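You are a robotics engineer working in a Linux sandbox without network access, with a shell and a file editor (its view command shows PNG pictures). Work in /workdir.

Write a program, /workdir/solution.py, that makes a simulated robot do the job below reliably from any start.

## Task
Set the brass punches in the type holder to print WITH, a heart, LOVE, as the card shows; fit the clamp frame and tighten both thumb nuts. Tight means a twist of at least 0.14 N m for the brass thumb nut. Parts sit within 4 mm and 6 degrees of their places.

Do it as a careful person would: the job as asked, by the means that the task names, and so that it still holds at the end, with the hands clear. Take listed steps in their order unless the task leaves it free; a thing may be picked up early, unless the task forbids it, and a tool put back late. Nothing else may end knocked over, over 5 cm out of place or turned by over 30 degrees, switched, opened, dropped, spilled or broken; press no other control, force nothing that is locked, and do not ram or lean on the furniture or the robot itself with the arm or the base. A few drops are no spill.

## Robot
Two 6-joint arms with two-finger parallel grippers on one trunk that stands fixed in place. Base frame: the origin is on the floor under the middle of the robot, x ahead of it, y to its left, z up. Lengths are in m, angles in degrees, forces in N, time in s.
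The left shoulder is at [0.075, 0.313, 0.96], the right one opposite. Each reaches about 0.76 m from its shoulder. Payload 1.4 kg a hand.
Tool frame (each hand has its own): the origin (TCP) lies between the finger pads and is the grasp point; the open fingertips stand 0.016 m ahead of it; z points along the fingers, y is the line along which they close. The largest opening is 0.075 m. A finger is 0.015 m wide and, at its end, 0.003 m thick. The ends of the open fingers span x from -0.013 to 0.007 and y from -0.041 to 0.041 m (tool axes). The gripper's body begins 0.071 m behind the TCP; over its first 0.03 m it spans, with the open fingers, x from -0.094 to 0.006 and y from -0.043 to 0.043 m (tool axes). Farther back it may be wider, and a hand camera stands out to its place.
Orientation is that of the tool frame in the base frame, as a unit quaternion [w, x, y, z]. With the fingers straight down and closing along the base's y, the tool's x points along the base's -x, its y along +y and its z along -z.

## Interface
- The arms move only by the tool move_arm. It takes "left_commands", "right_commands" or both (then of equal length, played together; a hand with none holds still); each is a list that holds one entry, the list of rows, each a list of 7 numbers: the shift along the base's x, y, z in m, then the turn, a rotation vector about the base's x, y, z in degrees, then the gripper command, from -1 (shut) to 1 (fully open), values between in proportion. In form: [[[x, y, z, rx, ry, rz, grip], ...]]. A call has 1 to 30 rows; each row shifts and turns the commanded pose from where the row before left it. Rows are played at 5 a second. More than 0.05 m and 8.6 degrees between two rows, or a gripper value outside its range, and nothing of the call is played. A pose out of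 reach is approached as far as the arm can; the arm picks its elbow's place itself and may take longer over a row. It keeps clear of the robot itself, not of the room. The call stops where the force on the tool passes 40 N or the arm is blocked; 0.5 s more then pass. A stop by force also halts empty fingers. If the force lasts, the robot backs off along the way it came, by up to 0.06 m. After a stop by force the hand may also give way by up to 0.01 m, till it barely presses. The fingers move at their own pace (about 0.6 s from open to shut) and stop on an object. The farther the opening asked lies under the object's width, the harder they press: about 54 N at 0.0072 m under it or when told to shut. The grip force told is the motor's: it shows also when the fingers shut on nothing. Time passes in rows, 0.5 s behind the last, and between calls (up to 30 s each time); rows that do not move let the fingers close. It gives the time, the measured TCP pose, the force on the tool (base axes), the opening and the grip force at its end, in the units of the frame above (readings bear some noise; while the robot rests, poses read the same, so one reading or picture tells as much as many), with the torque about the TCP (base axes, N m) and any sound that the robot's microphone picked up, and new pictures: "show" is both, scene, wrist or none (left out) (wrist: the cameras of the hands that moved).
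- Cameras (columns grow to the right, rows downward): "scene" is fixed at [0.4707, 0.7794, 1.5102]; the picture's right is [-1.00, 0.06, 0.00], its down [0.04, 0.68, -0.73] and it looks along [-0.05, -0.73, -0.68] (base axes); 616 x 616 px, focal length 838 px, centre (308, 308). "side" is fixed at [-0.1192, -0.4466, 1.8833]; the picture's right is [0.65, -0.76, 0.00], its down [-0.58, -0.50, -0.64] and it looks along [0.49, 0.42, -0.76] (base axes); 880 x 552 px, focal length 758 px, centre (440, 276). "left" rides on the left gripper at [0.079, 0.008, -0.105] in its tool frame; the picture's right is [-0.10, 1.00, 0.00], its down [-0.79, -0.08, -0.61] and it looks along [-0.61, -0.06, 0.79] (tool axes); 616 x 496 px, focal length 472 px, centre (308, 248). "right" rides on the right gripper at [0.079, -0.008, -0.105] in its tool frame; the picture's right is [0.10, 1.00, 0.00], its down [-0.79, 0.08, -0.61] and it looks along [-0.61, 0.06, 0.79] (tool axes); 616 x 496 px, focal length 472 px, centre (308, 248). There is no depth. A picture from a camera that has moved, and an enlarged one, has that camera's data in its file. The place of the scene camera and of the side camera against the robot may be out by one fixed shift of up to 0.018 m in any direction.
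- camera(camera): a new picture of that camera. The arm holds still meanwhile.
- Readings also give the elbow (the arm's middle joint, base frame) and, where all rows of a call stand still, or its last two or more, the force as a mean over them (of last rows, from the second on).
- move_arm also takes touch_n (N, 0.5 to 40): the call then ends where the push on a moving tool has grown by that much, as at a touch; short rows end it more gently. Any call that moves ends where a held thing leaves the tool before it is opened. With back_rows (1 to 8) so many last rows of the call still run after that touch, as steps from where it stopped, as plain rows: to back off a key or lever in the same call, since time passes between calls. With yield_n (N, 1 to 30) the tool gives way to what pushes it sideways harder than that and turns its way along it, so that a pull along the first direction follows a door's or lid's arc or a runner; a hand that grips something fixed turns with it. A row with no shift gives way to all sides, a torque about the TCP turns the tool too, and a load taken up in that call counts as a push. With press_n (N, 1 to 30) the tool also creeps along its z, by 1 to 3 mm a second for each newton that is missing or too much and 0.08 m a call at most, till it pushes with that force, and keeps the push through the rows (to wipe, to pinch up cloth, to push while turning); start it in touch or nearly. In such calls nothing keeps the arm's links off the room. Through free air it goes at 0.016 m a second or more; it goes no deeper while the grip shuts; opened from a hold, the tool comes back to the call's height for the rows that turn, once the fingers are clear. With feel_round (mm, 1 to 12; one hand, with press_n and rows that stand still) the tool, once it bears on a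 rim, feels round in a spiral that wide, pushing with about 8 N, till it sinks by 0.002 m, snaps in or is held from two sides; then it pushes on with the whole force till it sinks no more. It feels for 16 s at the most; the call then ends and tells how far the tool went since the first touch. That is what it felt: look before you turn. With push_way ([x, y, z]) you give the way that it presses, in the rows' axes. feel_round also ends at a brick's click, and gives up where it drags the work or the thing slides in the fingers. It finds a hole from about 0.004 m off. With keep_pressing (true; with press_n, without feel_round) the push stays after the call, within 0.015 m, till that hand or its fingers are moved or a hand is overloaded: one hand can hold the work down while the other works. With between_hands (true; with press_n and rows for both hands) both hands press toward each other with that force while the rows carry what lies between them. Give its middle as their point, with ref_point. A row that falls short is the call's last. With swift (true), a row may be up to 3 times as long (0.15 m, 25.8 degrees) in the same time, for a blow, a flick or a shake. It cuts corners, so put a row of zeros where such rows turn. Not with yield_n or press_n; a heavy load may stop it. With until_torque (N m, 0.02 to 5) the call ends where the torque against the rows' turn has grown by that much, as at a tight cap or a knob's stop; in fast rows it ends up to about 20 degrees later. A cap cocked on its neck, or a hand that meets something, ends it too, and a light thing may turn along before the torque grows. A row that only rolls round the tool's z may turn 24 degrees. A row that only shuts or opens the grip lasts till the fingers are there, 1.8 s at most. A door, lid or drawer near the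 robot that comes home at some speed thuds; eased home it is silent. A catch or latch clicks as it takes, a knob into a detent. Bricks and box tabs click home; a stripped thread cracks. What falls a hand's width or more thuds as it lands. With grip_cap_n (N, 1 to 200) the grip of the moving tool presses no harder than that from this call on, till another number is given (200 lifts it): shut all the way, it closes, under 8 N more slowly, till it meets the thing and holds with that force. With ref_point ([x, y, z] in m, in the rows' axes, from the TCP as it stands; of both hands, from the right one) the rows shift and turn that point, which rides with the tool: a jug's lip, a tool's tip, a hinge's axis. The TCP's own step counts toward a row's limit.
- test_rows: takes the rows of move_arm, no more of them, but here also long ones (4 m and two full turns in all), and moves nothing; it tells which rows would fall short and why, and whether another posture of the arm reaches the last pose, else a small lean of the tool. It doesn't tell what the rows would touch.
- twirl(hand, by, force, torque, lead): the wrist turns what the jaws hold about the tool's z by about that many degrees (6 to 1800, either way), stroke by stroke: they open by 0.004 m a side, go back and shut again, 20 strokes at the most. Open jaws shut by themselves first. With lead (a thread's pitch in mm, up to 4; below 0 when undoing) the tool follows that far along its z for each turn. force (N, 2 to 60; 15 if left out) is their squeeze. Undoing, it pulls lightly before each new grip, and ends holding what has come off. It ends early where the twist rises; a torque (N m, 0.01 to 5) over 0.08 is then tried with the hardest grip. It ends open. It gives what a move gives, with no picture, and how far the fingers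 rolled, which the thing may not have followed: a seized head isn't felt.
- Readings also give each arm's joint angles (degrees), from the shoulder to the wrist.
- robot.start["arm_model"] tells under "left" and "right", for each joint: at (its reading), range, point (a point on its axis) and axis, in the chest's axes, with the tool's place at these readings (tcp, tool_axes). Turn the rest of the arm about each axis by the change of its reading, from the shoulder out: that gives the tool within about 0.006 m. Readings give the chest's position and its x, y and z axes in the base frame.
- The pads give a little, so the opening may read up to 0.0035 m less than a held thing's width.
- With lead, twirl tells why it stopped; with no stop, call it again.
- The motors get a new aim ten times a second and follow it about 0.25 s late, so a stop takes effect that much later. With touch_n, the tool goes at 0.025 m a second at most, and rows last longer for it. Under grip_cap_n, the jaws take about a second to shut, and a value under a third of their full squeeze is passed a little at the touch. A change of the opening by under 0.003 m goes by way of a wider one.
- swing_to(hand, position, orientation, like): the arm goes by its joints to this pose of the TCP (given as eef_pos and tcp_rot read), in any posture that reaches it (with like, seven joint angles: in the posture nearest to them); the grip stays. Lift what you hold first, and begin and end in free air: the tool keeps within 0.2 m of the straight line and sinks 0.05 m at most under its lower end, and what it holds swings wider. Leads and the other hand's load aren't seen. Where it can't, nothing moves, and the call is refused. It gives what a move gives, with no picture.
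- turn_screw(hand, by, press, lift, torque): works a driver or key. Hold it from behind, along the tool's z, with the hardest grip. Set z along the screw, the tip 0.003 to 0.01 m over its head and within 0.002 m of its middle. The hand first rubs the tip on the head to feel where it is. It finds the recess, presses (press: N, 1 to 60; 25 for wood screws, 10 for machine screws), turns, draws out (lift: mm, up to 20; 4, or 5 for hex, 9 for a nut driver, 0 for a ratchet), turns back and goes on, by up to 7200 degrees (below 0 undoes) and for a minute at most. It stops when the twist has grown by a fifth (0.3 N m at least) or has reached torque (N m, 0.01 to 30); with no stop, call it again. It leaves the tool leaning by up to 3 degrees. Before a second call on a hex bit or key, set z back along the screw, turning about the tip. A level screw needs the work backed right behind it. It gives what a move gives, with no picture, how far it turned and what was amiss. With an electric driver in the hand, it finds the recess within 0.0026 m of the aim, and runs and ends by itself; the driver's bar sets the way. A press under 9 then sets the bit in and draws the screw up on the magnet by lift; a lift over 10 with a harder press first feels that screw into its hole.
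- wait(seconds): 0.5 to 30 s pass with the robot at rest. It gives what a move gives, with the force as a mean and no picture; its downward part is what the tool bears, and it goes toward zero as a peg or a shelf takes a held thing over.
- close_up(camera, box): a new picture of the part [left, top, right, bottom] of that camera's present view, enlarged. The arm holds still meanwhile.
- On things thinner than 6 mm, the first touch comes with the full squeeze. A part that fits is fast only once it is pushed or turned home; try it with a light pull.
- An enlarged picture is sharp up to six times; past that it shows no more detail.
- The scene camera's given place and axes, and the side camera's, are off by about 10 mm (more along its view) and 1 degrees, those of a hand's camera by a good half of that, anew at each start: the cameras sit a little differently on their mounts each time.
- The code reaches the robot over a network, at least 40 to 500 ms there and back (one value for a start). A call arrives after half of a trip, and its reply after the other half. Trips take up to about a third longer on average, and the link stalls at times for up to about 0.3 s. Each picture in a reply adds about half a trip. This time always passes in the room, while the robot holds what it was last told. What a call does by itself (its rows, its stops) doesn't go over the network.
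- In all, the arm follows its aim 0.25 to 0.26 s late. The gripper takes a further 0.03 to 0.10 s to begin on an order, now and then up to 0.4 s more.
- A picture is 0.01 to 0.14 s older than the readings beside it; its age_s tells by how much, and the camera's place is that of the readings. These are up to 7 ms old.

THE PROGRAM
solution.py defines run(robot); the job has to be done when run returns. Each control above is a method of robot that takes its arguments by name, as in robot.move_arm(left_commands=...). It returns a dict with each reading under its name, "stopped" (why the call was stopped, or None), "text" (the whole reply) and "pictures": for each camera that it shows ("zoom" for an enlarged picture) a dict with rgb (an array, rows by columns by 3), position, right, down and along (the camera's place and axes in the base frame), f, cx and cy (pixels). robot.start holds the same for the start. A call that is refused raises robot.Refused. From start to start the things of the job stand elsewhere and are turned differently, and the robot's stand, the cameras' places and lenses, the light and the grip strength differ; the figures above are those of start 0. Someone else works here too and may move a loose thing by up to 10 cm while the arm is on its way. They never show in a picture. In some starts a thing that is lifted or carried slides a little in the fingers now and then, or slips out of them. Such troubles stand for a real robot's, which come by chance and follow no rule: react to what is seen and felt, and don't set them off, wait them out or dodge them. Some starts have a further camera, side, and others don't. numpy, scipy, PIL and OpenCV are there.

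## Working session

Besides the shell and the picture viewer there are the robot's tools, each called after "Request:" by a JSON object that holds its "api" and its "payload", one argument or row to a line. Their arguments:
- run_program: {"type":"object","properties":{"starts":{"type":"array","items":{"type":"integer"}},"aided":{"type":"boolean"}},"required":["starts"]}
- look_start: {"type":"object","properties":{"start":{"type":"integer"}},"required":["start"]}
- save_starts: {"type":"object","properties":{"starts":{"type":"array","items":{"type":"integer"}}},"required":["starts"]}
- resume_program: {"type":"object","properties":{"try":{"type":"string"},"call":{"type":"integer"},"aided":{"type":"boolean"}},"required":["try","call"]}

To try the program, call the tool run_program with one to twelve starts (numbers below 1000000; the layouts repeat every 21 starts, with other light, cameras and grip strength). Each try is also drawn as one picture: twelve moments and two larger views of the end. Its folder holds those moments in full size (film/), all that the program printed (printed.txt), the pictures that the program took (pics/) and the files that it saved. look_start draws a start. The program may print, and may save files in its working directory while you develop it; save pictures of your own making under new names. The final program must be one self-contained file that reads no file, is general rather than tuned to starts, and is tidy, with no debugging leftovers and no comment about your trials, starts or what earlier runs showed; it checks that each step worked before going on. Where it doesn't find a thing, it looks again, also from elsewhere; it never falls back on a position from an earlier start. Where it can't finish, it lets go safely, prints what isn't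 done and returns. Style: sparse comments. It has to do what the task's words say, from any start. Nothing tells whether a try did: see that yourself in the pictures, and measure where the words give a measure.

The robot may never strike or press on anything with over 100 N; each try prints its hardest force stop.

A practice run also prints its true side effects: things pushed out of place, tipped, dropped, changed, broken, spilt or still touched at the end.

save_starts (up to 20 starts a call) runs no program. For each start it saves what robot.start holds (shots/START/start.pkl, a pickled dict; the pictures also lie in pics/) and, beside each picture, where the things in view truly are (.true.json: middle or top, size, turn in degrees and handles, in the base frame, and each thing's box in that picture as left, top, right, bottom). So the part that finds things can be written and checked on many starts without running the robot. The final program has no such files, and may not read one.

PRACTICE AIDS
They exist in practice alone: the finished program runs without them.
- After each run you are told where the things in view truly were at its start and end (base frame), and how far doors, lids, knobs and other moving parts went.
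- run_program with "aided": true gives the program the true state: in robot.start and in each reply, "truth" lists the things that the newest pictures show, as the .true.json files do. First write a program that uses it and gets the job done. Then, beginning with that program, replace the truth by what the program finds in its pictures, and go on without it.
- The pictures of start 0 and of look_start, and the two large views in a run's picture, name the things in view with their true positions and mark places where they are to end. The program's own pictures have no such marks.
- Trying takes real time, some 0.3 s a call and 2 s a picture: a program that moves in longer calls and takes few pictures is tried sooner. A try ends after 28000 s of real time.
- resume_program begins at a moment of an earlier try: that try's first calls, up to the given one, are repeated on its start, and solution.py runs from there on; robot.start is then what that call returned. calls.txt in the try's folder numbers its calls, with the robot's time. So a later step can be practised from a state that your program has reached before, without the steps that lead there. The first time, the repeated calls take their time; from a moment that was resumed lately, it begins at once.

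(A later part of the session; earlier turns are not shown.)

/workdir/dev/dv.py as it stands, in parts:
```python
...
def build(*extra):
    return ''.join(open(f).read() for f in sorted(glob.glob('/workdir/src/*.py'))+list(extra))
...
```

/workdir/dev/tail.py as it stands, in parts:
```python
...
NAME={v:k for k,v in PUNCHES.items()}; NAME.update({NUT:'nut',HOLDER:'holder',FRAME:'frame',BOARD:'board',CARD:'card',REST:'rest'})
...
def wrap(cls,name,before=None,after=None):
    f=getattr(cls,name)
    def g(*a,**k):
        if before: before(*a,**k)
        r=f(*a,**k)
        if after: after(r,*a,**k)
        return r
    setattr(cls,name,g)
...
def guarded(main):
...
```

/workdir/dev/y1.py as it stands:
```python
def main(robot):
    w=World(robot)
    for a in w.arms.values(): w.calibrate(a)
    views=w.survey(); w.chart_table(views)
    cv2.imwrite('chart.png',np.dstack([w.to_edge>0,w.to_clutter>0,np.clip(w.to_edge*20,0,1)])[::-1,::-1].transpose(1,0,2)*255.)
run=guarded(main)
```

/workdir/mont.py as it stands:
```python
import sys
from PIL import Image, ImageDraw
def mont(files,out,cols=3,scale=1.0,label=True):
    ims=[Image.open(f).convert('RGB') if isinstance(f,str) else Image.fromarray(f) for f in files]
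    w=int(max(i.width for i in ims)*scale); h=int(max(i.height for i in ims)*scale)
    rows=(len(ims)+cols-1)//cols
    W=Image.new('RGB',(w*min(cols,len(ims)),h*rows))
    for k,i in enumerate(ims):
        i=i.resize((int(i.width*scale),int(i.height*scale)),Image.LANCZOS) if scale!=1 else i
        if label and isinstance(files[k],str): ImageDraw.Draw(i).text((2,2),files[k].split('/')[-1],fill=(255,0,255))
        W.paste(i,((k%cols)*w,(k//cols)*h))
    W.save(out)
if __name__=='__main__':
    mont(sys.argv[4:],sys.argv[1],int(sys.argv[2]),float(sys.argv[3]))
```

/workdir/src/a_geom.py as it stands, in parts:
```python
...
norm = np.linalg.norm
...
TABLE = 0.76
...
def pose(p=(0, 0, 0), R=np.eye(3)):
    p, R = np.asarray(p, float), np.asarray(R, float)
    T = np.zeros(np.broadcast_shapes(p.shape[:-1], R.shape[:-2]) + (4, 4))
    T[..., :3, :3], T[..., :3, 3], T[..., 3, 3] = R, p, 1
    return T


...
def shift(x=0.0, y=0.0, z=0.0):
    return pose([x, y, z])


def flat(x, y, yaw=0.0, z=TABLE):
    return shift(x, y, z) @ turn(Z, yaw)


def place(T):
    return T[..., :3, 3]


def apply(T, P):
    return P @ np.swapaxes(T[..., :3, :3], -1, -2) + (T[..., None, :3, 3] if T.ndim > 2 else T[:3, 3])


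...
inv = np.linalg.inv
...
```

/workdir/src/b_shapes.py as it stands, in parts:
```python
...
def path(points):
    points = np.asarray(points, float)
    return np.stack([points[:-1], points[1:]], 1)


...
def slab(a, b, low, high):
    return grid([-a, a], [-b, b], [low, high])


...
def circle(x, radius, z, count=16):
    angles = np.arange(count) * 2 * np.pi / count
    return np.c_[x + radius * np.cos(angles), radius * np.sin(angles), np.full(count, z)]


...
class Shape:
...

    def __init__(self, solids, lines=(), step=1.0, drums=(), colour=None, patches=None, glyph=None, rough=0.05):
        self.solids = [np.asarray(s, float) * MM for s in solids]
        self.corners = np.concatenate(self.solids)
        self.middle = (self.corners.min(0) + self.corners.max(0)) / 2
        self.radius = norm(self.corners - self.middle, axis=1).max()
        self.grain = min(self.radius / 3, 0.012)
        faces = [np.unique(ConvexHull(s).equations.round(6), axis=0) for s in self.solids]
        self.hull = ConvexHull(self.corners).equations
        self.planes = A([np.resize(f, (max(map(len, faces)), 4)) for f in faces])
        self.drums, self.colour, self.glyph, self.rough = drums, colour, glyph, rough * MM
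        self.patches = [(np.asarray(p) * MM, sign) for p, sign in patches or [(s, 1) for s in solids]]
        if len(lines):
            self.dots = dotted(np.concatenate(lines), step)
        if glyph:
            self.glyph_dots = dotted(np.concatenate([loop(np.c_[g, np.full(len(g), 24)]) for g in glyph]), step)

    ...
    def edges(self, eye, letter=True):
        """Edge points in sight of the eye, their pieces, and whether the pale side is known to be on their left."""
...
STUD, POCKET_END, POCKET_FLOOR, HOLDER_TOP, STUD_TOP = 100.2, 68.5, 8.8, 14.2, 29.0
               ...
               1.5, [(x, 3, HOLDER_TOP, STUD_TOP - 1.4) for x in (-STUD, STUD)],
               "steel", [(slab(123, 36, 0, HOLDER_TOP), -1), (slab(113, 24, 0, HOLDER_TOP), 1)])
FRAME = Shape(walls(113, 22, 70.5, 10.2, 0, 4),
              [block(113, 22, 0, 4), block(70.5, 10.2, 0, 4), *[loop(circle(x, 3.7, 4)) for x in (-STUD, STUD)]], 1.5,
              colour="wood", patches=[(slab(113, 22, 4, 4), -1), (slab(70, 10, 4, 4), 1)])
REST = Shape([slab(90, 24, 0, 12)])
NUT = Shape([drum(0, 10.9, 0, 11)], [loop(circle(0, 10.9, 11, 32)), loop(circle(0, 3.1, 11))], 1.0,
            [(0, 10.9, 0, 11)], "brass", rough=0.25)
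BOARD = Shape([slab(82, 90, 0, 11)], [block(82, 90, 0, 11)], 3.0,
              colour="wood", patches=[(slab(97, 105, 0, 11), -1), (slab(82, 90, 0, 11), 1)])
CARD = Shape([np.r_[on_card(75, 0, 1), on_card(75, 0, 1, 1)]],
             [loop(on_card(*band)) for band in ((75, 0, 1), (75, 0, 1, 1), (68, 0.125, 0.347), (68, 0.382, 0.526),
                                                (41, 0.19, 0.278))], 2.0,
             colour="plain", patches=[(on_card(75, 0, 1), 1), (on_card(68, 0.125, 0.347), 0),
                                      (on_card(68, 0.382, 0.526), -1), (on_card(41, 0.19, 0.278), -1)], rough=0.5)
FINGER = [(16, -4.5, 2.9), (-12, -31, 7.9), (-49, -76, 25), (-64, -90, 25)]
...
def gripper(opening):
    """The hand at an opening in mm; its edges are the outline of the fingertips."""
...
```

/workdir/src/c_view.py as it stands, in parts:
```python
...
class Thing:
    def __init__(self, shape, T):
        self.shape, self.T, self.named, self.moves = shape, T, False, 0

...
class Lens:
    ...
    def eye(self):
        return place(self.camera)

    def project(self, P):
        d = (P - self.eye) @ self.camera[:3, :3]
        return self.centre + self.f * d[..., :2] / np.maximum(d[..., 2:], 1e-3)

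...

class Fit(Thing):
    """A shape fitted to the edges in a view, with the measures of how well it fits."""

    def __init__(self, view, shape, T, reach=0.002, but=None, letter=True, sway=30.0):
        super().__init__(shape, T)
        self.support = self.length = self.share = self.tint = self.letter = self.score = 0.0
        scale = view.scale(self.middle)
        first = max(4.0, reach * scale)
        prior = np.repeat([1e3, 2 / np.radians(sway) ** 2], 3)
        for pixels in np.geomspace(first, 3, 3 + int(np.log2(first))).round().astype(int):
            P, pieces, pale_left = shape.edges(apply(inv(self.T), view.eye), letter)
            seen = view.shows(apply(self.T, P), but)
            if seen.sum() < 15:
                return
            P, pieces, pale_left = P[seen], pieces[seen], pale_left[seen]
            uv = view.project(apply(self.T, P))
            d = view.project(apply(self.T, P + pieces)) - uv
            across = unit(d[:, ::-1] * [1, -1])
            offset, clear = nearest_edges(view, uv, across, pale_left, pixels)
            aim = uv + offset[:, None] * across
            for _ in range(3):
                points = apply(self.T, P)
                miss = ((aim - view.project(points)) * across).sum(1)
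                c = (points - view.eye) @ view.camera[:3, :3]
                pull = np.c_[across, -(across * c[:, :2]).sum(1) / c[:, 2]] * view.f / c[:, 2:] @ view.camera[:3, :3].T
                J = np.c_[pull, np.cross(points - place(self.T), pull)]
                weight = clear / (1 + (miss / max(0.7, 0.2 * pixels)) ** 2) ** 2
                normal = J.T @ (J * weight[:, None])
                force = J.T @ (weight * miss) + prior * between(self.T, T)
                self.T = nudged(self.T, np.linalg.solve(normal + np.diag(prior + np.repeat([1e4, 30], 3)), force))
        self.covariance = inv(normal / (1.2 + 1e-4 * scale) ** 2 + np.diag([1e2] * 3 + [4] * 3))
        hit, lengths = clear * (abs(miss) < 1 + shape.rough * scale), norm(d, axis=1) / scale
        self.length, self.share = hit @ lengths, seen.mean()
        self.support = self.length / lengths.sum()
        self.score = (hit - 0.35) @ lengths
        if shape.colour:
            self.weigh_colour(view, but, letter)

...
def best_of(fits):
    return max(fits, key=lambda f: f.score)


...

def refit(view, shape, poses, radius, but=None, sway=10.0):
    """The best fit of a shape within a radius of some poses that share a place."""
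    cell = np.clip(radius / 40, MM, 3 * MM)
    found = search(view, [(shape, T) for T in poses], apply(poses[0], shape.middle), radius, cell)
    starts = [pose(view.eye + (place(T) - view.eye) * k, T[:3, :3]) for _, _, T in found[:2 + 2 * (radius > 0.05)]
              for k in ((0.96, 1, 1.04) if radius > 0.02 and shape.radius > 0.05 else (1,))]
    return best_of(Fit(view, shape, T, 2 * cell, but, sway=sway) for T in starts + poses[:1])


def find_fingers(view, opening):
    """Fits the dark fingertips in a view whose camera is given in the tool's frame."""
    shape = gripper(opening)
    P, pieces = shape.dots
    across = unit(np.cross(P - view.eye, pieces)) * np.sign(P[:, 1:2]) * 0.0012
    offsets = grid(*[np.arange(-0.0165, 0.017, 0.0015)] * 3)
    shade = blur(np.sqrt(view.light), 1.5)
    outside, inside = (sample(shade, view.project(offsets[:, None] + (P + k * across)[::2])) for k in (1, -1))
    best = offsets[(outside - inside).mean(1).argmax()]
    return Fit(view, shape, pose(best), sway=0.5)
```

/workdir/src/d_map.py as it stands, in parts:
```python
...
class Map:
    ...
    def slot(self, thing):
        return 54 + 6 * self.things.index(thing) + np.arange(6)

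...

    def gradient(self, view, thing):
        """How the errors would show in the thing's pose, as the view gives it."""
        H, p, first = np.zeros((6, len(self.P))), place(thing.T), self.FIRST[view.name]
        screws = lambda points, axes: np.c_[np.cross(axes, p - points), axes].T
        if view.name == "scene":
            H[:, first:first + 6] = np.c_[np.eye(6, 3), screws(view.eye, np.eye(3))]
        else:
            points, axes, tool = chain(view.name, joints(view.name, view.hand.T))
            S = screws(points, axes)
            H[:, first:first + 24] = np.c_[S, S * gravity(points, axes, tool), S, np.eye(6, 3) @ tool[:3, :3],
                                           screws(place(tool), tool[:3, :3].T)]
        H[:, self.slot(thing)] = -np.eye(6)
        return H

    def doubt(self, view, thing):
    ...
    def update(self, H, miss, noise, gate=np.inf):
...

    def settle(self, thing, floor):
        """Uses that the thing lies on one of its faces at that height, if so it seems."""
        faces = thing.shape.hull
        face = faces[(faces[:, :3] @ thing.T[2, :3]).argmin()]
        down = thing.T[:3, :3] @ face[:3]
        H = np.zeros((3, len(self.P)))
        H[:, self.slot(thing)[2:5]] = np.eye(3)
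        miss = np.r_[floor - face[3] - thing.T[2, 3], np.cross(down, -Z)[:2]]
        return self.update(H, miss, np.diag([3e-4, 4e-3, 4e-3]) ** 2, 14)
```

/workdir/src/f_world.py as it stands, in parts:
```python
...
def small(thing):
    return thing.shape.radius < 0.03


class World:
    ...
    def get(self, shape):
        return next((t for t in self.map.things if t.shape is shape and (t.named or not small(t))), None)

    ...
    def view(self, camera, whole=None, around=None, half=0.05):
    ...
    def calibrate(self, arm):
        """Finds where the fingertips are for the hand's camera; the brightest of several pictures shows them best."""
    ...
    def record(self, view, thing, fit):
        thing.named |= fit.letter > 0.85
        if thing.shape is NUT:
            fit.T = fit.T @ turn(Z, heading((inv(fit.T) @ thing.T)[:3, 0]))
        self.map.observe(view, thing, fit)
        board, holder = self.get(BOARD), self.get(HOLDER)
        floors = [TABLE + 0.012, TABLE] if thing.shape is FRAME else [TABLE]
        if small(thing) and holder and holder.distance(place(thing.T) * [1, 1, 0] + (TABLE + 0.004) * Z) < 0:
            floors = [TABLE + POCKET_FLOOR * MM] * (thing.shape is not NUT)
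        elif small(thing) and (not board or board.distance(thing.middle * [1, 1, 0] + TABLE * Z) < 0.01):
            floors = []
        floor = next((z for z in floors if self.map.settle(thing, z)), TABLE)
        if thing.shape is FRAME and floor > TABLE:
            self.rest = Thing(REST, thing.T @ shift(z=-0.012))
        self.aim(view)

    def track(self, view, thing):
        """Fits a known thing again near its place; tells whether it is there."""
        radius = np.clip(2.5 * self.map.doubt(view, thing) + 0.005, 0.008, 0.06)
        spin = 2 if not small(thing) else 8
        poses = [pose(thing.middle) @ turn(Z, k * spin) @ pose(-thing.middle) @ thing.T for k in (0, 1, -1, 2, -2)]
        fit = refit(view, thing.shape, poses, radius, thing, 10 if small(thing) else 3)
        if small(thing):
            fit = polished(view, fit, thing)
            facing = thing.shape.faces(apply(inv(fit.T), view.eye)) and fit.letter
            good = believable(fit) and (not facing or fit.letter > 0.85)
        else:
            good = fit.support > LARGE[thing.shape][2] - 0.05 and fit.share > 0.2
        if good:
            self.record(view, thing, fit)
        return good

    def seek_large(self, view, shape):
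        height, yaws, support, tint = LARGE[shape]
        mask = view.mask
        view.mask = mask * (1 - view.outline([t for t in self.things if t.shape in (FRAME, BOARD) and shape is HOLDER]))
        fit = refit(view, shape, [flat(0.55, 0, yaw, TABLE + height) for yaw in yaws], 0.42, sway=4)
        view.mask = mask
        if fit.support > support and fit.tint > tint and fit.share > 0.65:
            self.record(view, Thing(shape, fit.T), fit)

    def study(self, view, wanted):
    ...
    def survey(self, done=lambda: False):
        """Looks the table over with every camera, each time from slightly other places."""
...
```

```bash
cd /workdir; for s in 3 5 17; do echo == $s; grep -E 'MAP|mount|miss|dq|##' runs/013_start$s/trace.txt | cut -c15-150; done
```

```text
== 3
 mount left [-1.8 -1.9 -3.9] [ 0.32  0.14 -0.09]
 mount right [ 2.3  2.2 -7.5] [-0.63 -0.32  0.63]
   miss l frame
   miss l frame
 MAP board [515.4 149.2 759.9] yaw 90.0 tilt 0.1
 MAP W [556.5 320.6 760. ] yaw -1.3 tilt 0.1
 MAP H [512.9 314.  760. ] yaw 15.3 tilt 0.3
 MAP A [578.  205.1 769.8] yaw -90.4 tilt 0.2
 MAP O [494.1 172.9 771.3] yaw -90.2 tilt 0.4
 MAP V [502.2 222.9 771.5] yaw 161.5 tilt 0.4
 MAP N [515.4 129.1 769.3] yaw -89.9 tilt 0.1
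 MAP heart [386.1  55.5 760. ] yaw -68.3 tilt 0.1
 MAP E [423.3 -24.8 760. ] yaw -80.5 tilt 0.1
 MAP I [441.  -86.6 760. ] yaw -59.1 tilt 0.1
 MAP T [622.6 133.1 760.2] yaw -11.1 tilt 0.1
 MAP L [458.1 340.4 760. ] yaw -179.5 tilt 0.1
 MAP nut [ 496.9 -241.7  760. ] yaw 8.1 tilt 0.0
 MAP nut [ 423.7 -194.6  760. ] yaw 5.8 tilt 0.1
 MAP F [579.2 128.4 767.7] yaw -89.8 tilt 0.8
 MAP frame [504.5 -85.  773.7] yaw -94.7 tilt 1.6
 MAP holder [596.3 -91.8 762. ] yaw -96.5 tilt 1.2
 left dq [ 0.5  0.1 -0.5  1.6 -0.6 -1.8] sag [ 0.  -0.9  0.4  1.   0.1 -0. ] shift [-0.3  0.2 -0.6] cam [ 0.1   0.23 -0.25]
 right dq [ 0.1 -1.1 -0.1  0.2 -0.9  0.7] sag [ 0.   0.1  1.6  2.3  0.2 -0. ] shift [-0.1  0.1 -0.9] cam [ 0.27 -0.04  0.07]
== 5
 mount left [-4.4  4.3  4.2] [ 0.05 -0.06 -0.04]
 mount right [4.7 6.  5.9] [-0.16  0.19  0.03]
   miss l holder
   miss l holder
   miss r nut
   miss r I
   miss r frame
   miss r holder
 MAP O [597.  294.6 760. ] yaw 171.5 tilt 0.0
 MAP E? [483.   94.5 766.5] yaw 105.5 tilt 90.0
 MAP T [447.8 204.7 760. ] yaw 21.2 tilt 0.0
 MAP W [562.8 211.7 760. ] yaw -97.0 tilt 0.0
 MAP L [541.7 143.2 774.6] yaw -141.9 tilt 0.2
 MAP V [472.2 258.4 760. ] yaw -39.6 tilt 0.0
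 MAP nut [ 470.7 -102.   759.9] yaw 1.1 tilt 0.1
 MAP H [663.4 224.3 760. ] yaw -158.1 tilt 0.2
 MAP A [638.9 150.1 772.4] yaw -90.5 tilt 0.3
 MAP heart [608.1  35.4 772.1] yaw -177.8 tilt 0.2
 MAP N [575.   76.1 769.5] yaw -90.1 tilt 0.3
 MAP I [697.2 152.3 760. ] yaw -142.7 tilt 0.0
 MAP nut [ 516.9 -263.4  760.1] yaw -2.4 tilt 0.1
 MAP board [575.9  95.5 759.9] yaw 89.4 tilt 0.1
 MAP frame [ 505.5 -130.4  795.7] yaw -90.4 tilt 5.4
 MAP holder [ 600.9 -143.5  787.5] yaw -104.7 tilt 5.0
 MAP F [650.6  82.7 761.3] yaw -90.8 tilt 0.0
 MAP card [ 619.6 -324.8  763.7] yaw -75.1 tilt 9.4
 left dq [-0.8 -1.1  0.5 -2.5 -0.2  0.3] sag [ 0.  -1.2  1.1  2.2 -0.1 -0. ] shift [-0.9 -0.6 -0.6] cam [-0.21 -0.12  0.13]
 right dq [-1.  -1.2 -0.  -0.5  0.4  4.8] sag [ 0.   1.2  1.3  1.4 -0.   0. ] shift [ 0.2  1.1 -0.6] cam [ 0.25 -0.1   0.4 ]
== 17
 mount left [7.8 2.4 3.8] [ 0.01 -0.17 -0.11]
 mount right [-2.4  2.1 -2.8] [ 0.02 -0.12 -0.13]
 MAP board [581.1  46.7 759.9] yaw 89.7 tilt 0.1
 MAP V? [470.2 -10.6 764.1] yaw 77.3 tilt 91.2
 MAP heart [478.3 -69.7 760.1] yaw -78.6 tilt 0.0
 MAP H [617.  201.7 760. ] yaw 58.9 tilt 0.3
 MAP T [563.3 152.8 760.3] yaw 156.9 tilt 0.2
 MAP O [699.7  81.3 759.8] yaw -32.9 tilt 0.1
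 MAP W [481.8 173.4 760.1] yaw 163.8 tilt 0.1
 MAP E [643.2  65.6 768.8] yaw -90.5 tilt 0.0
 MAP I [ 471.3 -122.1  759.9] yaw -138.3 tilt 0.1
 MAP N [580.1  28.1 769.4] yaw 89.6 tilt 0.2
 MAP nut [ 516.5 -338.5  760. ] yaw 2.6 tilt 0.1
 MAP nut [ 484.8 -430.   760. ] yaw 6.2 tilt 0.1
 MAP L [466.2  65.  760. ] yaw 179.1 tilt 0.1
 MAP F [642.4  27.6 768.8] yaw -91.0 tilt 1.3
 MAP frame [ 547.7 -172.6  772.7] yaw -96.9 tilt 1.2
 MAP holder [ 649.5 -190.4  762.3] yaw -86.3 tilt 1.2
 MAP A [637.2 100.  772.5] yaw -89.2 tilt 0.9
 left dq [-0.3 -1.4 -1.  -1.7  0.5  1. ] sag [ 0.   3.7 -0.2  3.2  0.1 -0. ] shift [-0.4 -0.  -0.3] cam [ 0.36 -0.01  0.12]
 right dq [-0.3  0.5 -1.3 -1.7  0.  -2.8] sag [ 0.  -2.4  2.4  2.4 -0.1 -0. ] shift [-0.4  0.2 -0.5] cam [-0.43 -0.45 -0.37]
```

```bash
cd /workdir; sed -n 18,60p runs/013_start0/trace.txt | cut -c1-150 | grep -v MAP; echo; grep -E 'frame|holder|board|card|miss' runs/013_start5/trace.txt | cut -c1-150 | grep -v MAP
```

```text
 24 p15     20   NEW s nut [492.9 -47.5 760. ] yaw 3.1 tilt 0.1 d [ 0.1 -4.5 -4. ] sup 0.92 tint 0.90 let 0.00 sh 1.00
 25 p16     20   NEW s nut [ 491.2 -160.2  760. ] yaw -4.8 tilt 0.1 d [ 0.1 -4.1 -3.3] sup 0.87 tint 0.89 let 0.00 sh 1.00
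 26 p17     20   NEW s L [530.2 349.7 759.9] yaw -161.9 tilt 0.0 d [-0.2  2.   3.6] sup 0.92 tint 0.76 let 0.93 sh 1.00
 28 p18     38   miss l board
 29 p19     38   saw l E? [461.8 241.9 765. ] yaw 162.0 tilt 88.9 d [ 3.3 -4.   0.3] sup 0.87 tint 0.87 let 0.00 sh 0.90
 29 p19     38   saw l T [466.4 226.3 760. ] yaw -91.1 tilt 0.2 d [ 5.1  9.7 -0. ] sup 0.85 tint 0.88 let 0.95 sh 0.92
 31 p20     41   saw l board [582.6 209.3 760.1] yaw 90.5 tilt 0.1 d [ 7.7 -1.6 -0.1] sup 0.91 tint 0.91 let 0.00 sh 0.80
 31 p20     41   saw l frame [568.7 -24.4 778.1] yaw -94.8 tilt 2.4 d [-8.5 17.5 18. ] sup 0.74 tint 0.74 let 0.00 sh 0.71
 31 p20     41   saw l holder [666.5 -21.4 763.4] yaw -91.3 tilt 1.6 d [-3.9  3.3  3.3] sup 0.77 tint 0.75 let 0.00 sh 0.91
 32 p21     41   NEW l A [637.3 266.1 774.4] yaw -89.1 tilt 0.7 d [0. 0. 0.] sup 0.72 tint 0.87 let 0.90 sh 1.00
 34 p22     45   saw l frame [572.  -30.1 773.5] yaw -93.1 tilt 1.6 d [ 3.1 -4.8 -4.7] sup 0.79 tint 0.68 let 0.00 sh 0.98
 34 p22     45   saw l holder [665.2 -25.2 763.4] yaw -91.2 tilt 1.6 d [ 0.8 -0.2 -0.2] sup 0.81 tint 0.90 let 0.00 sh 0.80
 34 p22     45   NEW l card [ 643.4 -239.4  769.6] yaw -94.3 tilt 1.1 d [0. 0. 0.] sup 0.76 tint 0.52 let 0.00 sh 1.00
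 36 p23     48   saw l board [581.5 205.3 760.1] yaw 90.6 tilt 0.1 d [ 0.5  0.  -0. ] sup 0.86 tint 0.86 let 0.00 sh 0.30
 36 p23     48   saw l frame [573.8 -30.9 773.1] yaw -93.3 tilt 1.4 d [ 0.1 -0.   0.1] sup 0.77 tint 0.69 let 0.00 sh 0.58
 38 p24     51   saw l board [581.5 205.8 760. ] yaw 90.5 tilt 0.1 d [-0.2  0.5 -0. ] sup 0.84 tint 0.93 let 0.00 sh 0.66
 41 p25     55   saw r card [ 620.8 -258.5  760. ] yaw -87.9 tilt 0.1 d [-23.2 -19.5  -9.5] sup 0.84 tint 0.58 let 0.00 sh 0.34
 42 p26     55   saw r nut [ 482.1 -179.4  739.3] yaw -4.7 tilt 3.1 d [-23.8 -19.3 -20.7] sup 0.71 tint 0.92 let 0.00 sh 0.91
 44 p27     57   saw r frame [570.6 -34.3 773.5] yaw -93.5 tilt 1.3 d [-3.1 -3.9  0.5] sup 0.62 tint 0.68 let 0.00 sh 0.95
 44 p27     57   saw r holder [653.1 -41.5 768.9] yaw -92.2 tilt 2.5 d [ -9.5 -12.3   5.1] sup 0.58 tint 0.89 let 0.00 sh 0.92
 44 p27     57   saw r card [ 644.  -245.7  767.7] yaw -95.5 tilt 2.4 d [ 3.7 12.9  7.7] sup 0.78 tint 0.78 let 0.00 sh 0.90
 45 p28     57   miss r nut
 45 p28     57   NEW r nut [ 510.3 -156.2  749.3] yaw -7.2 tilt 2.3 d [ 4.3 17.2 11.5] sup 0.76 tint 0.92 let 0.00 sh 1.00
 47 p29     60   saw r board [600.7 236.1 750.4] yaw 90.6 tilt 2.3 d [20.6 34.5 -9.6] sup 0.75 tint 0.88 let 0.00 sh 0.85
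 47 p29     60   saw r frame [570.8 -17.2 772.1] yaw -94.4 tilt 0.2 d [ 0.2 17.1 -1.4] sup 0.66 tint 0.72 let 0.00 sh 0.96
 47 p29     60   saw r holder [635.1 -32.7 782.9] yaw -98.8 tilt 4.6 d [-19.2   8.3  14.7] sup 0.61 tint 0.77 let 0.00 sh 0.63
 48 p30     60   miss r W
 48 p30     60   NEW r W [505.1  60.2 750.2] yaw 25.0 tilt 2.7 d [ 6.5 24.8 -9.7] sup 0.83 tint 0.82 let 0.96 sh 1.00
 49 p31     60   saw r H [511.7 183.5 761.8] yaw 78.3 tilt 6.6 d [ 6.5 26.4 -7.7] sup 0.78 tint 0.70 let 0.97 sh 1.00
 49 p31     60   saw r N [589.8 210.2 761.1] yaw 89.8 tilt 2.2 d [ 9.4 26.9 -8.2] sup 0.81 tint 0.88 let 0.00 sh 0.68
 50 p32     60   miss r nut
 50 p32     60   NEW r nut [508.2 -28.9 753.4] yaw 2.8 tilt 1.7 d [ 3.  22.  -6.7] sup 0.77 tint 0.92 let 0.00 sh 1.00
 52 p33     64   saw r frame [571.  -16.6 772. ] yaw -94.0 tilt 0.2 d [ 0.3  0.6 -0. ] sup 0.70 tint 0.65 let 0.00 sh 0.35
 53 p34     64   saw r nut [ 523.7 -139.4  738.3] yaw -6.9 tilt 5.8 d [11.2 16.3 -9.5] sup 0.63 tint 0.97 let 0.00 sh 1.00
 55 p35     67   saw r card [ 642.8 -250.6  760.7] yaw -93.6 tilt 3.7 d [-3.5 -5.9 -5.9] sup 0.95 tint 0.60 let 0.00 sh 0.43

 14 p5      20   NEW s board [556.2 101.6 760. ] yaw 91.1 tilt 0.0 d [-3.4 11.4  9.5] sup 0.94 tint 0.88 let 0.00 sh 1.00
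 14 p5      20   NEW s frame [ 509.2 -108.2  754.3] yaw -89.0 tilt 6.9 d [0. 0. 0.] sup 0.84 tint 0.74 let 0.00 sh 1.00
 14 p5      20   NEW s holder [ 622.2 -122.2  721.9] yaw -103.6 tilt 16.3 d [0. 0. 0.] sup 0.58 tint 0.63 let 0.00 sh 1.00
 25 p15     35   saw l board [565.  101.2 760.1] yaw 90.5 tilt 0.1 d [ 5.5 -4.6 -0.1] sup 0.78 tint 0.90 let 0.00 sh 0.34
 27 p16     37   saw l board [569.1  96.9 760.1] yaw 90.7 tilt 0.1 d [ 4.2 -4.3 -0. ] sup 0.88 tint 0.89 let 0.00 sh 0.88
 27 p16     37   miss l holder
 30 p18     42   saw l board [577.5  99.3 760. ] yaw 90.4 tilt 0.0 d [ 8.3  3.2 -0. ] sup 0.90 tint 0.90 let 0.00 sh 0.49
 30 p18     42   saw l frame [ 528.8 -105.1  780.3] yaw -83.2 tilt 5.6 d [-0.6  6.8 22.7] sup 0.65 tint 0.64 let 0.00 sh 1.00
 30 p18     42   miss l holder
 30 p18     42   NEW l holder [ 655.8 -123.5  760. ] yaw -102.8 tilt 0.2 d [-0.1 -0.3  0.7] sup 0.69 tint 0.82 let 0.00 sh 0.79
 32 p19     45   saw l board [580.2 100.6 760.1] yaw 90.4 tilt 0.1 d [3.  1.6 0. ] sup 0.97 tint 0.90 let 0.00 sh 0.41
 32 p19     45   saw l frame [ 525.6 -102.7  785.6] yaw -84.6 tilt 4.8 d [-7.   1.5  5.5] sup 0.71 tint 0.60 let 0.00 sh 0.90
 37 p21     53   saw r frame [ 522.  -106.4  785.5] yaw -85.0 tilt 4.7 d [-3.6 -3.8 -0.2] sup 0.66 tint 0.72 let 0.00 sh 0.42
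 37 p21     53   saw r holder [ 650.9 -111.2  760. ] yaw -103.2 tilt 0.2 d [-4.5 15.1  0.1] sup 0.57 tint 0.74 let 0.00 sh 0.56
 38 p22     53   miss r nut
 41 p24     62   saw r board [573.9 116.6 760. ] yaw 91.7 tilt 0.2 d [-4.8 19.6 -0.1] sup 0.90 tint 0.83 let 0.00 sh 0.31
 41 p24     62   saw r frame [ 518.8 -118.1  790. ] yaw -87.2 tilt 5.2 d [-6.  -9.8  5.7] sup 0.61 tint 0.65 let 0.00 sh 1.00
 41 p24     62   saw r holder [ 649.6 -116.4  760. ] yaw -103.2 tilt 0.2 d [-0.9 -4.5  0. ] sup 0.61 tint 0.71 let 0.00 sh 0.94
 46 p28     76   saw r board [579.2 103.8 760. ] yaw 90.2 tilt 0.4 d [ 4.8 10.1 -0. ] sup 0.88 tint 0.84 let 0.00 sh 0.85
 46 p28     76   saw r frame [ 510.3 -123.9  795.5] yaw -89.4 tilt 5.8 d [-8.8 10.7  7.4] sup 0.76 tint 0.70 let 0.00 sh 0.63
 46 p28     76   saw r holder [ 608.  -134.6  785.5] yaw -103.9 tilt 5.0 d [-42.8  -9.9  25.5] sup 0.70 tint 0.88 let 0.00 sh 0.46
 47 p29     76   miss r I
 49 p30     80   saw r board [575.9  95.6 759.9] yaw 89.4 tilt 0.1 d [-0.7 -0.7  0. ] sup 0.91 tint 0.84 let 0.00 sh 0.86
 49 p30     80   saw r frame [ 505.5 -130.4  795.7] yaw -90.4 tilt 5.4 d [ 2.1  0.7 -1.9] sup 0.78 tint 0.53 let 0.00 sh 0.45
 51 p31     83   miss r frame
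 51 p31     83   miss r holder
 51 p31     83   NEW r card [ 619.6 -324.8  763.7] yaw -75.1 tilt 9.4 d [0. 0. 0.] sup 0.70 tint 0.51 let 0.00 sh 0.78
```

```bash
cd /workdir; cat > dev/replay.py <<'E'
"replay.py RUN DEVFILE : approximate offline replay of a run's pictures through the present src"
import sys; sys.path[:0]=['/workdir/dev']
import dv,glob,pickle,json,cv2,numpy as np
class Replay:
    replay=True
    class Refused(Exception): pass
    def __init__(s,run):
        s.log,s.start=pickle.load(open(run+'/log.pkl','rb'))
        fs=[f for f in sorted(glob.glob(run+'/pics/*.png'),key=lambda f:int(f.split('/')[-1].split('_')[0])) if '/000_' not in f]
        s.file={k:f for k,f in zip([k for k,c in enumerate(s.log) if c[2].get('pictures')],fs)}; s.k=-1
    def pic(s,k):
        p=dict(list(s.log[k][2]['pictures'].values())[0]); p['rgb']=cv2.imread(s.file[k])[...,::-1].copy(); return p
    def nxt(s): return next((k for k in range(s.k+1,len(s.log)) if s.log[k][0]=='camera'),len(s.log))
    def move_arm(s,**kw): return next(s.log[k][2] for k in range(s.nxt()-1,-1,-1) if s.log[k][0]=='move_arm')
    def camera(s,camera):
        s.k=s.nxt(); assert s.log[s.k][1]['camera']==camera
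        return dict(s.log[s.k][2],pictures={camera:s.pic(s.k)})
    def close_up(s,camera,box):
        ks=[k for k in range(s.k,s.nxt()) if s.log[k][0]=='close_up']; b=np.array(box,float)
        d=[abs(np.array(s.log[k][1]['box'])-b).max()/(b[2]-b[0]) for k in ks]
        if d and min(d)<.25: p=s.pic(ks[int(np.argmin(d))])
        else:
            p=s.pic(s.k); z=p['rgb'].shape[1]/(b[2]-b[0])
            p.update(rgb=cv2.resize(p['rgb'][box[1]:box[3],box[0]:box[2]],None,fx=z,fy=z,interpolation=cv2.INTER_CUBIC),f=p['f']*z,cx=(p['cx']-b[0])*z,cy=(p['cy']-b[1])*z)
        return dict(text='',pictures={'zoom':p})
def load(*files):
    g={}; exec(compile(dv.build('/workdir/dev/tail.py',*files),'sol','exec'),g); return g
if __name__=='__main__':
    g=load(sys.argv[2]); r=Replay(sys.argv[1]); g['run'](r); open('/workdir/v/trace%s.txt'%sys.argv[1].split('start')[-1],'w').write('\n'.join(g['LINES'])+'\n')
    T={}
    for c in r.log:
        for t in c[2].get('truth',[]): T[(t['name'],round(t['centre'][1],2))]=t
    w=g['WORLD'][-1]; E=[]
    for t in w.map.things:
        n=g['nm'](t).strip('?'); c=[q for q in T.values() if n.lower() in q['name'].split() and 'rest' not in q['name']]
        if c: q=min(c,key=lambda q:np.linalg.norm(q['centre']-t.middle)); E.append((g['nm'](t),t.middle-q['centre'],g['tilt'](t.T)-q['tilt'],(g['heading'](t.T[:3,0])-q['yaw']+90)%180-90,t.middle))
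    M=np.array([np.r_[np.c_[np.eye(2),[-e[4][1],e[4][0]]]] for e in E if len(e[0])<3]).reshape(-1,3); k=np.linalg.lstsq(M,np.array([e[1][:2] for e in E if len(e[0])<3]).ravel(),rcond=None)[0]
    print('shift',(k*[1e3,1e3,57.3]).round(1),' '.join('%s(%.0f,%.0f,%.0f|t%.0f y%.0f)'%(e[0],*(e[1]-[k[0]-k[2]*e[4][1],k[1]+k[2]*e[4][0],0])*1e3,e[2],e[3]*(e[0]!='nut')) for e in E),'| misses',sum('miss' in l for l in g['LINES']),'things',len(w.map.things))
E
python - <<'E'
import re
p='/workdir/src/c_view.py'; s=open(p).read()
s=s.replace('''    def __init__(self, view, shape, T, reach=0.002, but=None, letter=True, sway=30.0):
''','''    def __init__(self, view, shape, T, reach=0.002, but=None, letter=True, freedom=FREE):
''')
s=s.replace('''        prior = np.repeat([1e3, 2 / np.radians(sway) ** 2], 3)
''','''        prior = 1 / np.square(freedom)
        noise = 0.7 + (1100 / scale if shape.radius > 0.1 and shape is not BOARD else 1e-4 * scale)
''')
s=s.replace('''                weight = clear / (1 + (miss / max(0.7, 0.2 * pixels)) ** 2) ** 2
''','''                weight = clear / (1 + (miss / max(0.7, 0.2 * pixels)) ** 2) ** 2 * shape.clues / len(shape.dots[0]) / noise ** 2
''')
s=s.replace("np.diag(prior + np.repeat([1e4, 30], 3)), force))","np.diag(prior + np.repeat([2e3, 6], 3)), force))")
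s=s.replace("inv(normal / (1.2 + 1e-4 * scale) ** 2 + np.diag([1e2] * 3 + [4] * 3))","inv(normal + np.diag([1e2] * 3 + [4] * 3))")
s=s.replace('''class Fit(Thing):''','''FREE = np.repeat([0.05, 0.6], 3)


class Fit(Thing):''')
s=s.replace('''def refit(view, shape, poses, radius, but=None, sway=10.0):''','''def refit(view, shape, poses, radius, but, freedom):''')
s=s.replace('''for k in ((0.96, 1, 1.04) if radius > 0.02 and shape.radius > 0.05 else (1,))]
    return best_of(Fit(view, shape, T, 2 * cell, but, sway=sway) for T in starts + poses[:1])''','''for k in ((0.97, 1, 1.03) if freedom[2] > 0.007 and shape.radius > 0.05 else (1,))]
    return best_of(Fit(view, shape, T, 2 * cell, but, freedom=freedom) for T in starts + poses[:1])''')
s=s.replace("Fit(view, shape, pose(best), sway=0.5)","Fit(view, shape, pose(best), freedom=np.repeat([0.05, 0.008], 3))")
open(p,'w').write(s)
p='/workdir/src/b_shapes.py'; s=open(p).read()
s=s.replace('''        self.grain = min(self.radius / 3, 0.012)
''','''        self.grain, self.clues = min(self.radius / 3, 0.012), 20 if self.radius > 0.1 else 80
''')
open(p,'w').write(s)
E
python - <<'E'
import sys; sys.path[:0]=['/workdir/dev']
from dv import *
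for s,n in NAME.items():
    if hasattr(s,'dots'): print(n,len(s.dots[0]),round(s.radius,3),end='; ')
print(gripper(75).radius,len(gripper(75).dots[0]))
E
```

```text
W 368 0.02; I 264 0.018; T 304 0.018; H 320 0.019; heart 320 0.019; L 288 0.018; O 336 0.019; V 312 0.019; E 296 0.018; F 280 0.018; A 336 0.019; N 352 0.02; nut 80 0.012; holder 1240 0.116; frame 1208 0.115; board 476 0.122; card 938 0.102; 0.08839683252243828 174
```

```bash
cd /workdir; python - <<'E'
p='/workdir/src/c_view.py'; s=open(p).read()
s=s.replace('''        prior = 1 / np.square(freedom)
        noise = 0.7 + (1100 / scale if shape.radius > 0.1 and shape is not BOARD else 1e-4 * scale)
''','''        prior, trust = 1 / np.square(freedom), shape.trust / (0.7 + 900 / scale) ** 2
''')
s=s.replace("weight = clear / (1 + (miss / max(0.7, 0.2 * pixels)) ** 2) ** 2 * shape.clues / len(shape.dots[0]) / noise ** 2","weight = trust * clear / (1 + (miss / max(0.7, 0.2 * pixels)) ** 2) ** 2")
s=s.replace("np.diag(prior + np.repeat([2e3, 6], 3)), force))","np.diag(prior + trust * np.repeat([1e4, 30], 3)), force))")
open(p,'w').write(s)
p='/workdir/src/b_shapes.py'; s=open(p).read()
s=s.replace('''        self.grain, self.clues = min(self.radius / 3, 0.012), 20 if self.radius > 0.1 else 80
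''','''        self.grain, self.trust = min(self.radius / 3, 0.012), trust
''')
s=s.replace("glyph=None, rough=0.05):","glyph=None, rough=0.05,\n                 trust=0.3):")
s=s.replace('(slab(113, 24, 0, HOLDER_TOP), 1)])','(slab(113, 24, 0, HOLDER_TOP), 1)], trust=0.03)')
s=s.replace('(slab(70, 10, 4, 4), 1)])','(slab(70, 10, 4, 4), 1)], trust=0.03)')
s=s.replace('"brass", rough=0.25)','"brass", rough=0.25, trust=0.15)')
s=s.replace('-1)], rough=0.5)','-1)],\n             rough=0.5, trust=0.01)')
open(p,'w').write(s)
p='/workdir/src/d_map.py'; s=open(p).read()
s=s.replace('''    def gradient(self, view, thing):
        """How the errors would show in the thing's pose, as the view gives it."""
        H, p, first = np.zeros((6, len(self.P))), place(thing.T), self.FIRST[view.name]
''','''    def gradient(self, view, thing, known=True):
        """How the errors would show in the thing's pose, as the view gives it."""
        H, p, first = np.zeros((6, len(self.P))), place(thing.T), self.FIRST[view.name]
''')
s=s.replace('''        H[:, self.slot(thing)] = -np.eye(6)
        return H
''','''        if known:
            H[:, self.slot(thing)] = -np.eye(6)
        return H

    def freedom(self, view, T):
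        """How far a thing that lies level may seem off its pose in a view."""
        H = self.gradient(view, Thing(None, T), known=False)
        return np.sqrt(np.diag(H @ self.P @ H.T)) + [0.05, 0.05, 0.0007, 0.005, 0.005, 0.2]
''')
s=s.replace('''    def settle(self, thing, floor):''','''    def settle(self, thing, floor, gate=14):''')
s=s.replace("np.diag([3e-4, 4e-3, 4e-3]) ** 2, 14)","np.diag([3e-4, 4e-3, 4e-3]) ** 2, gate)")
open(p,'w').write(s)
p='/workdir/src/f_world.py'; s=open(p).read()
s=s.replace('''        floors = [TABLE + 0.012, TABLE] if thing.shape is FRAME else [TABLE]
''','''        floors = [TABLE]
''')
s=s.replace('''        floor = next((z for z in floors if self.map.settle(thing, z)), TABLE)
        if thing.shape is FRAME and floor > TABLE:
            self.rest = Thing(REST, thing.T @ shift(z=-0.012))
''','''        if not small(thing):
            self.map.settle(thing, thing.floor, np.inf)
        elif floors:
            self.map.settle(thing, floors[0])
        if thing.shape is FRAME and thing.floor == TABLE + 0.012:
            self.rest = Thing(REST, thing.T @ shift(z=-0.012))
''')
s=s.replace("fit = refit(view, thing.shape, poses, radius, thing, 10 if small(thing) else 3)","freedom = np.repeat([0.05, 0.2], 3) if small(thing) else self.map.freedom(view, thing.T)\n        fit = refit(view, thing.shape, poses, radius, thing, freedom)")
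s=s.replace("        fit = refit(view, shape, [flat(0.55, 0, yaw, TABLE + height) for yaw in yaws], 0.42, sway=4)\n","        poses = [flat(0.55, 0, yaw, TABLE + height) for yaw in yaws]\n        fit = refit(view, shape, poses, 0.42, None, self.map.freedom(view, poses[0]))\n")
s=s.replace("            self.record(view, Thing(shape, fit.T), fit)\n","            self.record(view, Thing(shape, fit.T, TABLE + height), fit)\n")
open(p,'w').write(s)
p='/workdir/src/c_view.py'; s=open(p).read()
s=s.replace('''    def __init__(self, shape, T):
        self.shape, self.T, self.named, self.moves = shape, T, False, 0''','''    def __init__(self, shape, T, floor=TABLE):
        self.shape, self.T, self.floor, self.named, self.moves = shape, T, floor, False, 0''')
open(p,'w').write(s)
E
sed -i "s/cv2.imwrite('chart.png',\(.*\)\*255\.)/cv2.imwrite('chart.png',np.uint8(\1*255.))/" dev/y1.py
export OMP_NUM_THREADS=1 OPENBLAS_NUM_THREADS=1; cd v; (python ../dev/replay.py ../runs/013_start0 ../dev/y1.py; python ../dev/replay.py ../runs/013_start3 ../dev/y1.py) > a.txt 2>&1 & (python ../dev/replay.py ../runs/013_start5 ../dev/y1.py; python ../dev/replay.py ../runs/013_start17 ../dev/y1.py) > b.txt 2>&1; wait; cat a.txt b.txt
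```

```text
calls 51 pics 31 t 67.2 cpu 19
shift [ 8.6 -0.2 -0.2] holder(2,-2,-0|t0 y-1) T(-0,0,-1|t0 y-1) E?(0,1,-0|t-1 y86) I(1,0,1|t0 y-45) O(2,-2,-1|t0 y0) W(-0,-2,-1|t0 y-0) heart(2,-0,-1|t0 y-1) V(1,0,-1|t0 y-0) H(-0,-1,-2|t0 y-0) N(0,1,2|t0 y-0) F(1,0,1|t1 y-0) nut(0,-2,1|t0 y0) L(1,1,-1|t0 y-1) A(-7,-0,6|t1 y0) card(4,-6,-0|t0 y1) frame(-1,1,-0|t0 y-2) board(8,8,0|t0 y-2) nut(-8,3,0|t0 y0) | misses 2 things 18
calls 51 pics 31 t 92.7 cpu 35
shift [-0.5  0.5 -0.1] board(-0,1,0|t0 y-0) frame(-0,-2,0|t0 y0) W(0,2,-1|t0 y1) H(-0,1,-1|t0 y1) A(1,-1,1|t0 y-0) O(-0,0,-1|t0 y-0) V(-0,0,-1|t0 y0) N(0,-1,0|t0 y0) heart(-1,-1,-1|t0 y-0) E(-1,-1,-1|t0 y0) I(-1,-2,-1|t0 y-0) T(1,0,-1|t0 y-0) L(-0,2,-1|t0 y0) nut(-1,-3,1|t0 y0) nut(-1,-3,1|t0 y0) F(1,-1,-1|t1 y0) holder(2,-2,-0|t0 y0) | misses 0 things 17
calls 51 pics 31 t 83.2 cpu 38
shift [11.2  4.9 -0.6] board(-1,-0,0|t0 y-1) O(-0,1,-1|t0 y-1) E?(-0,-1,0|t-0 y-74) T(-1,0,-1|t0 y-0) W(-0,1,-1|t0 y-0) L(1,-1,1|t2 y-2) nut(-2,-3,1|t0 y0) V(-1,1,-1|t0 y-1) nut(-2,-2,1|t0 y0) H(0,1,-1|t0 y-1) A(2,-3,4|t0 y-1) heart(-1,0,-2|t0 y-0) N(-0,-1,0|t0 y-0) I(1,0,-1|t0 y-1) holder(1,-0,-0|t0 y0) frame(-1,-1,0|t0 y-1) | misses 3 things 17
calls 51 pics 31 t 98.7 cpu 36
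shift [11.6 -1.1 -0.3] board(0,0,1|t0 y-0) frame(-0,-1,0|t0 y-1) holder(2,-2,-0|t0 y-0) V?(-0,-1,0|t0 y-11) heart(-0,-2,-1|t0 y0) H(1,1,-1|t0 y-0) T(-0,1,-1|t0 y-0) O(1,0,-1|t0 y-1) W(-1,1,-1|t0 y-0) A(1,0,-0|t1 y-0) E(1,0,-0|t0 y-1) I(-1,-3,-1|t0 y-0) N(-0,-0,0|t0 y-0) nut(-1,-4,1|t0 y-0) nut(-1,-6,1|t0 y-0) L(-1,-0,-1|t0 y0) | misses 0 things 17
```

```bash
cd /workdir
cat > dev/card_dbg.py <<'E'
IM=[]
def paint(view,rgb,things,col=(255,0,255)):
    img=np.ascontiguousarray(rgb).copy()
    for t in things:
        P=apply(t.T,t.shape.edges(apply(inv(t.T),view.eye))[0])
        for u in view.project(P):
            if abs(u).max()<1e4: cv2.circle(img,(int(round(u[0])),int(round(u[1]))),1,col,-1)
    return img
wrap(View,'__init__',after=lambda r,s,p,w: setattr(s,'rgb',np.asarray(p['rgb'])))
_refit=refit
def refit(view,shape,poses,radius,but,freedom):
    f=_refit(view,shape,poses,radius,but,freedom)
    if shape is CARD:
        img=paint(view,view.rgb,[f]); cv2.putText(img,'%.2f t%.2f sh%.2f'%(f.support,f.tint,f.share),(10,40),0,1.2,(0,255,0),3); IM.append(cv2.resize(img,(370,298),interpolation=cv2.INTER_AREA))
    return f
def main(robot):
    w=World(robot)
    for a in w.arms.values(): w.calibrate(a)
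    views=w.survey()
    import sys
    cv2.imwrite('/workdir/v/card%s.png'%sys.argv[1].split('start')[-1],np.hstack([IM[k] for k in (0,3,6,7,8)])[...,::-1])
run=guarded(main)
E
export OMP_NUM_THREADS=1 OPENBLAS_NUM_THREADS=1; cd v; (python ../dev/replay.py ../runs/013_start3 ../dev/card_dbg.py) > a.txt 2>&1 & (python ../dev/replay.py ../runs/013_start5 ../dev/card_dbg.py; python ../dev/replay.py ../runs/013_start17 ../dev/card_dbg.py) > b.txt 2>&1; wait; grep -i error a.txt b.txt; python -c "
import cv2,numpy as np
cv2.imwrite('m.png',np.vstack([cv2.imread('card%d.png'%k) for k in (3,5,17)]))"
```

```text
(no output)
```

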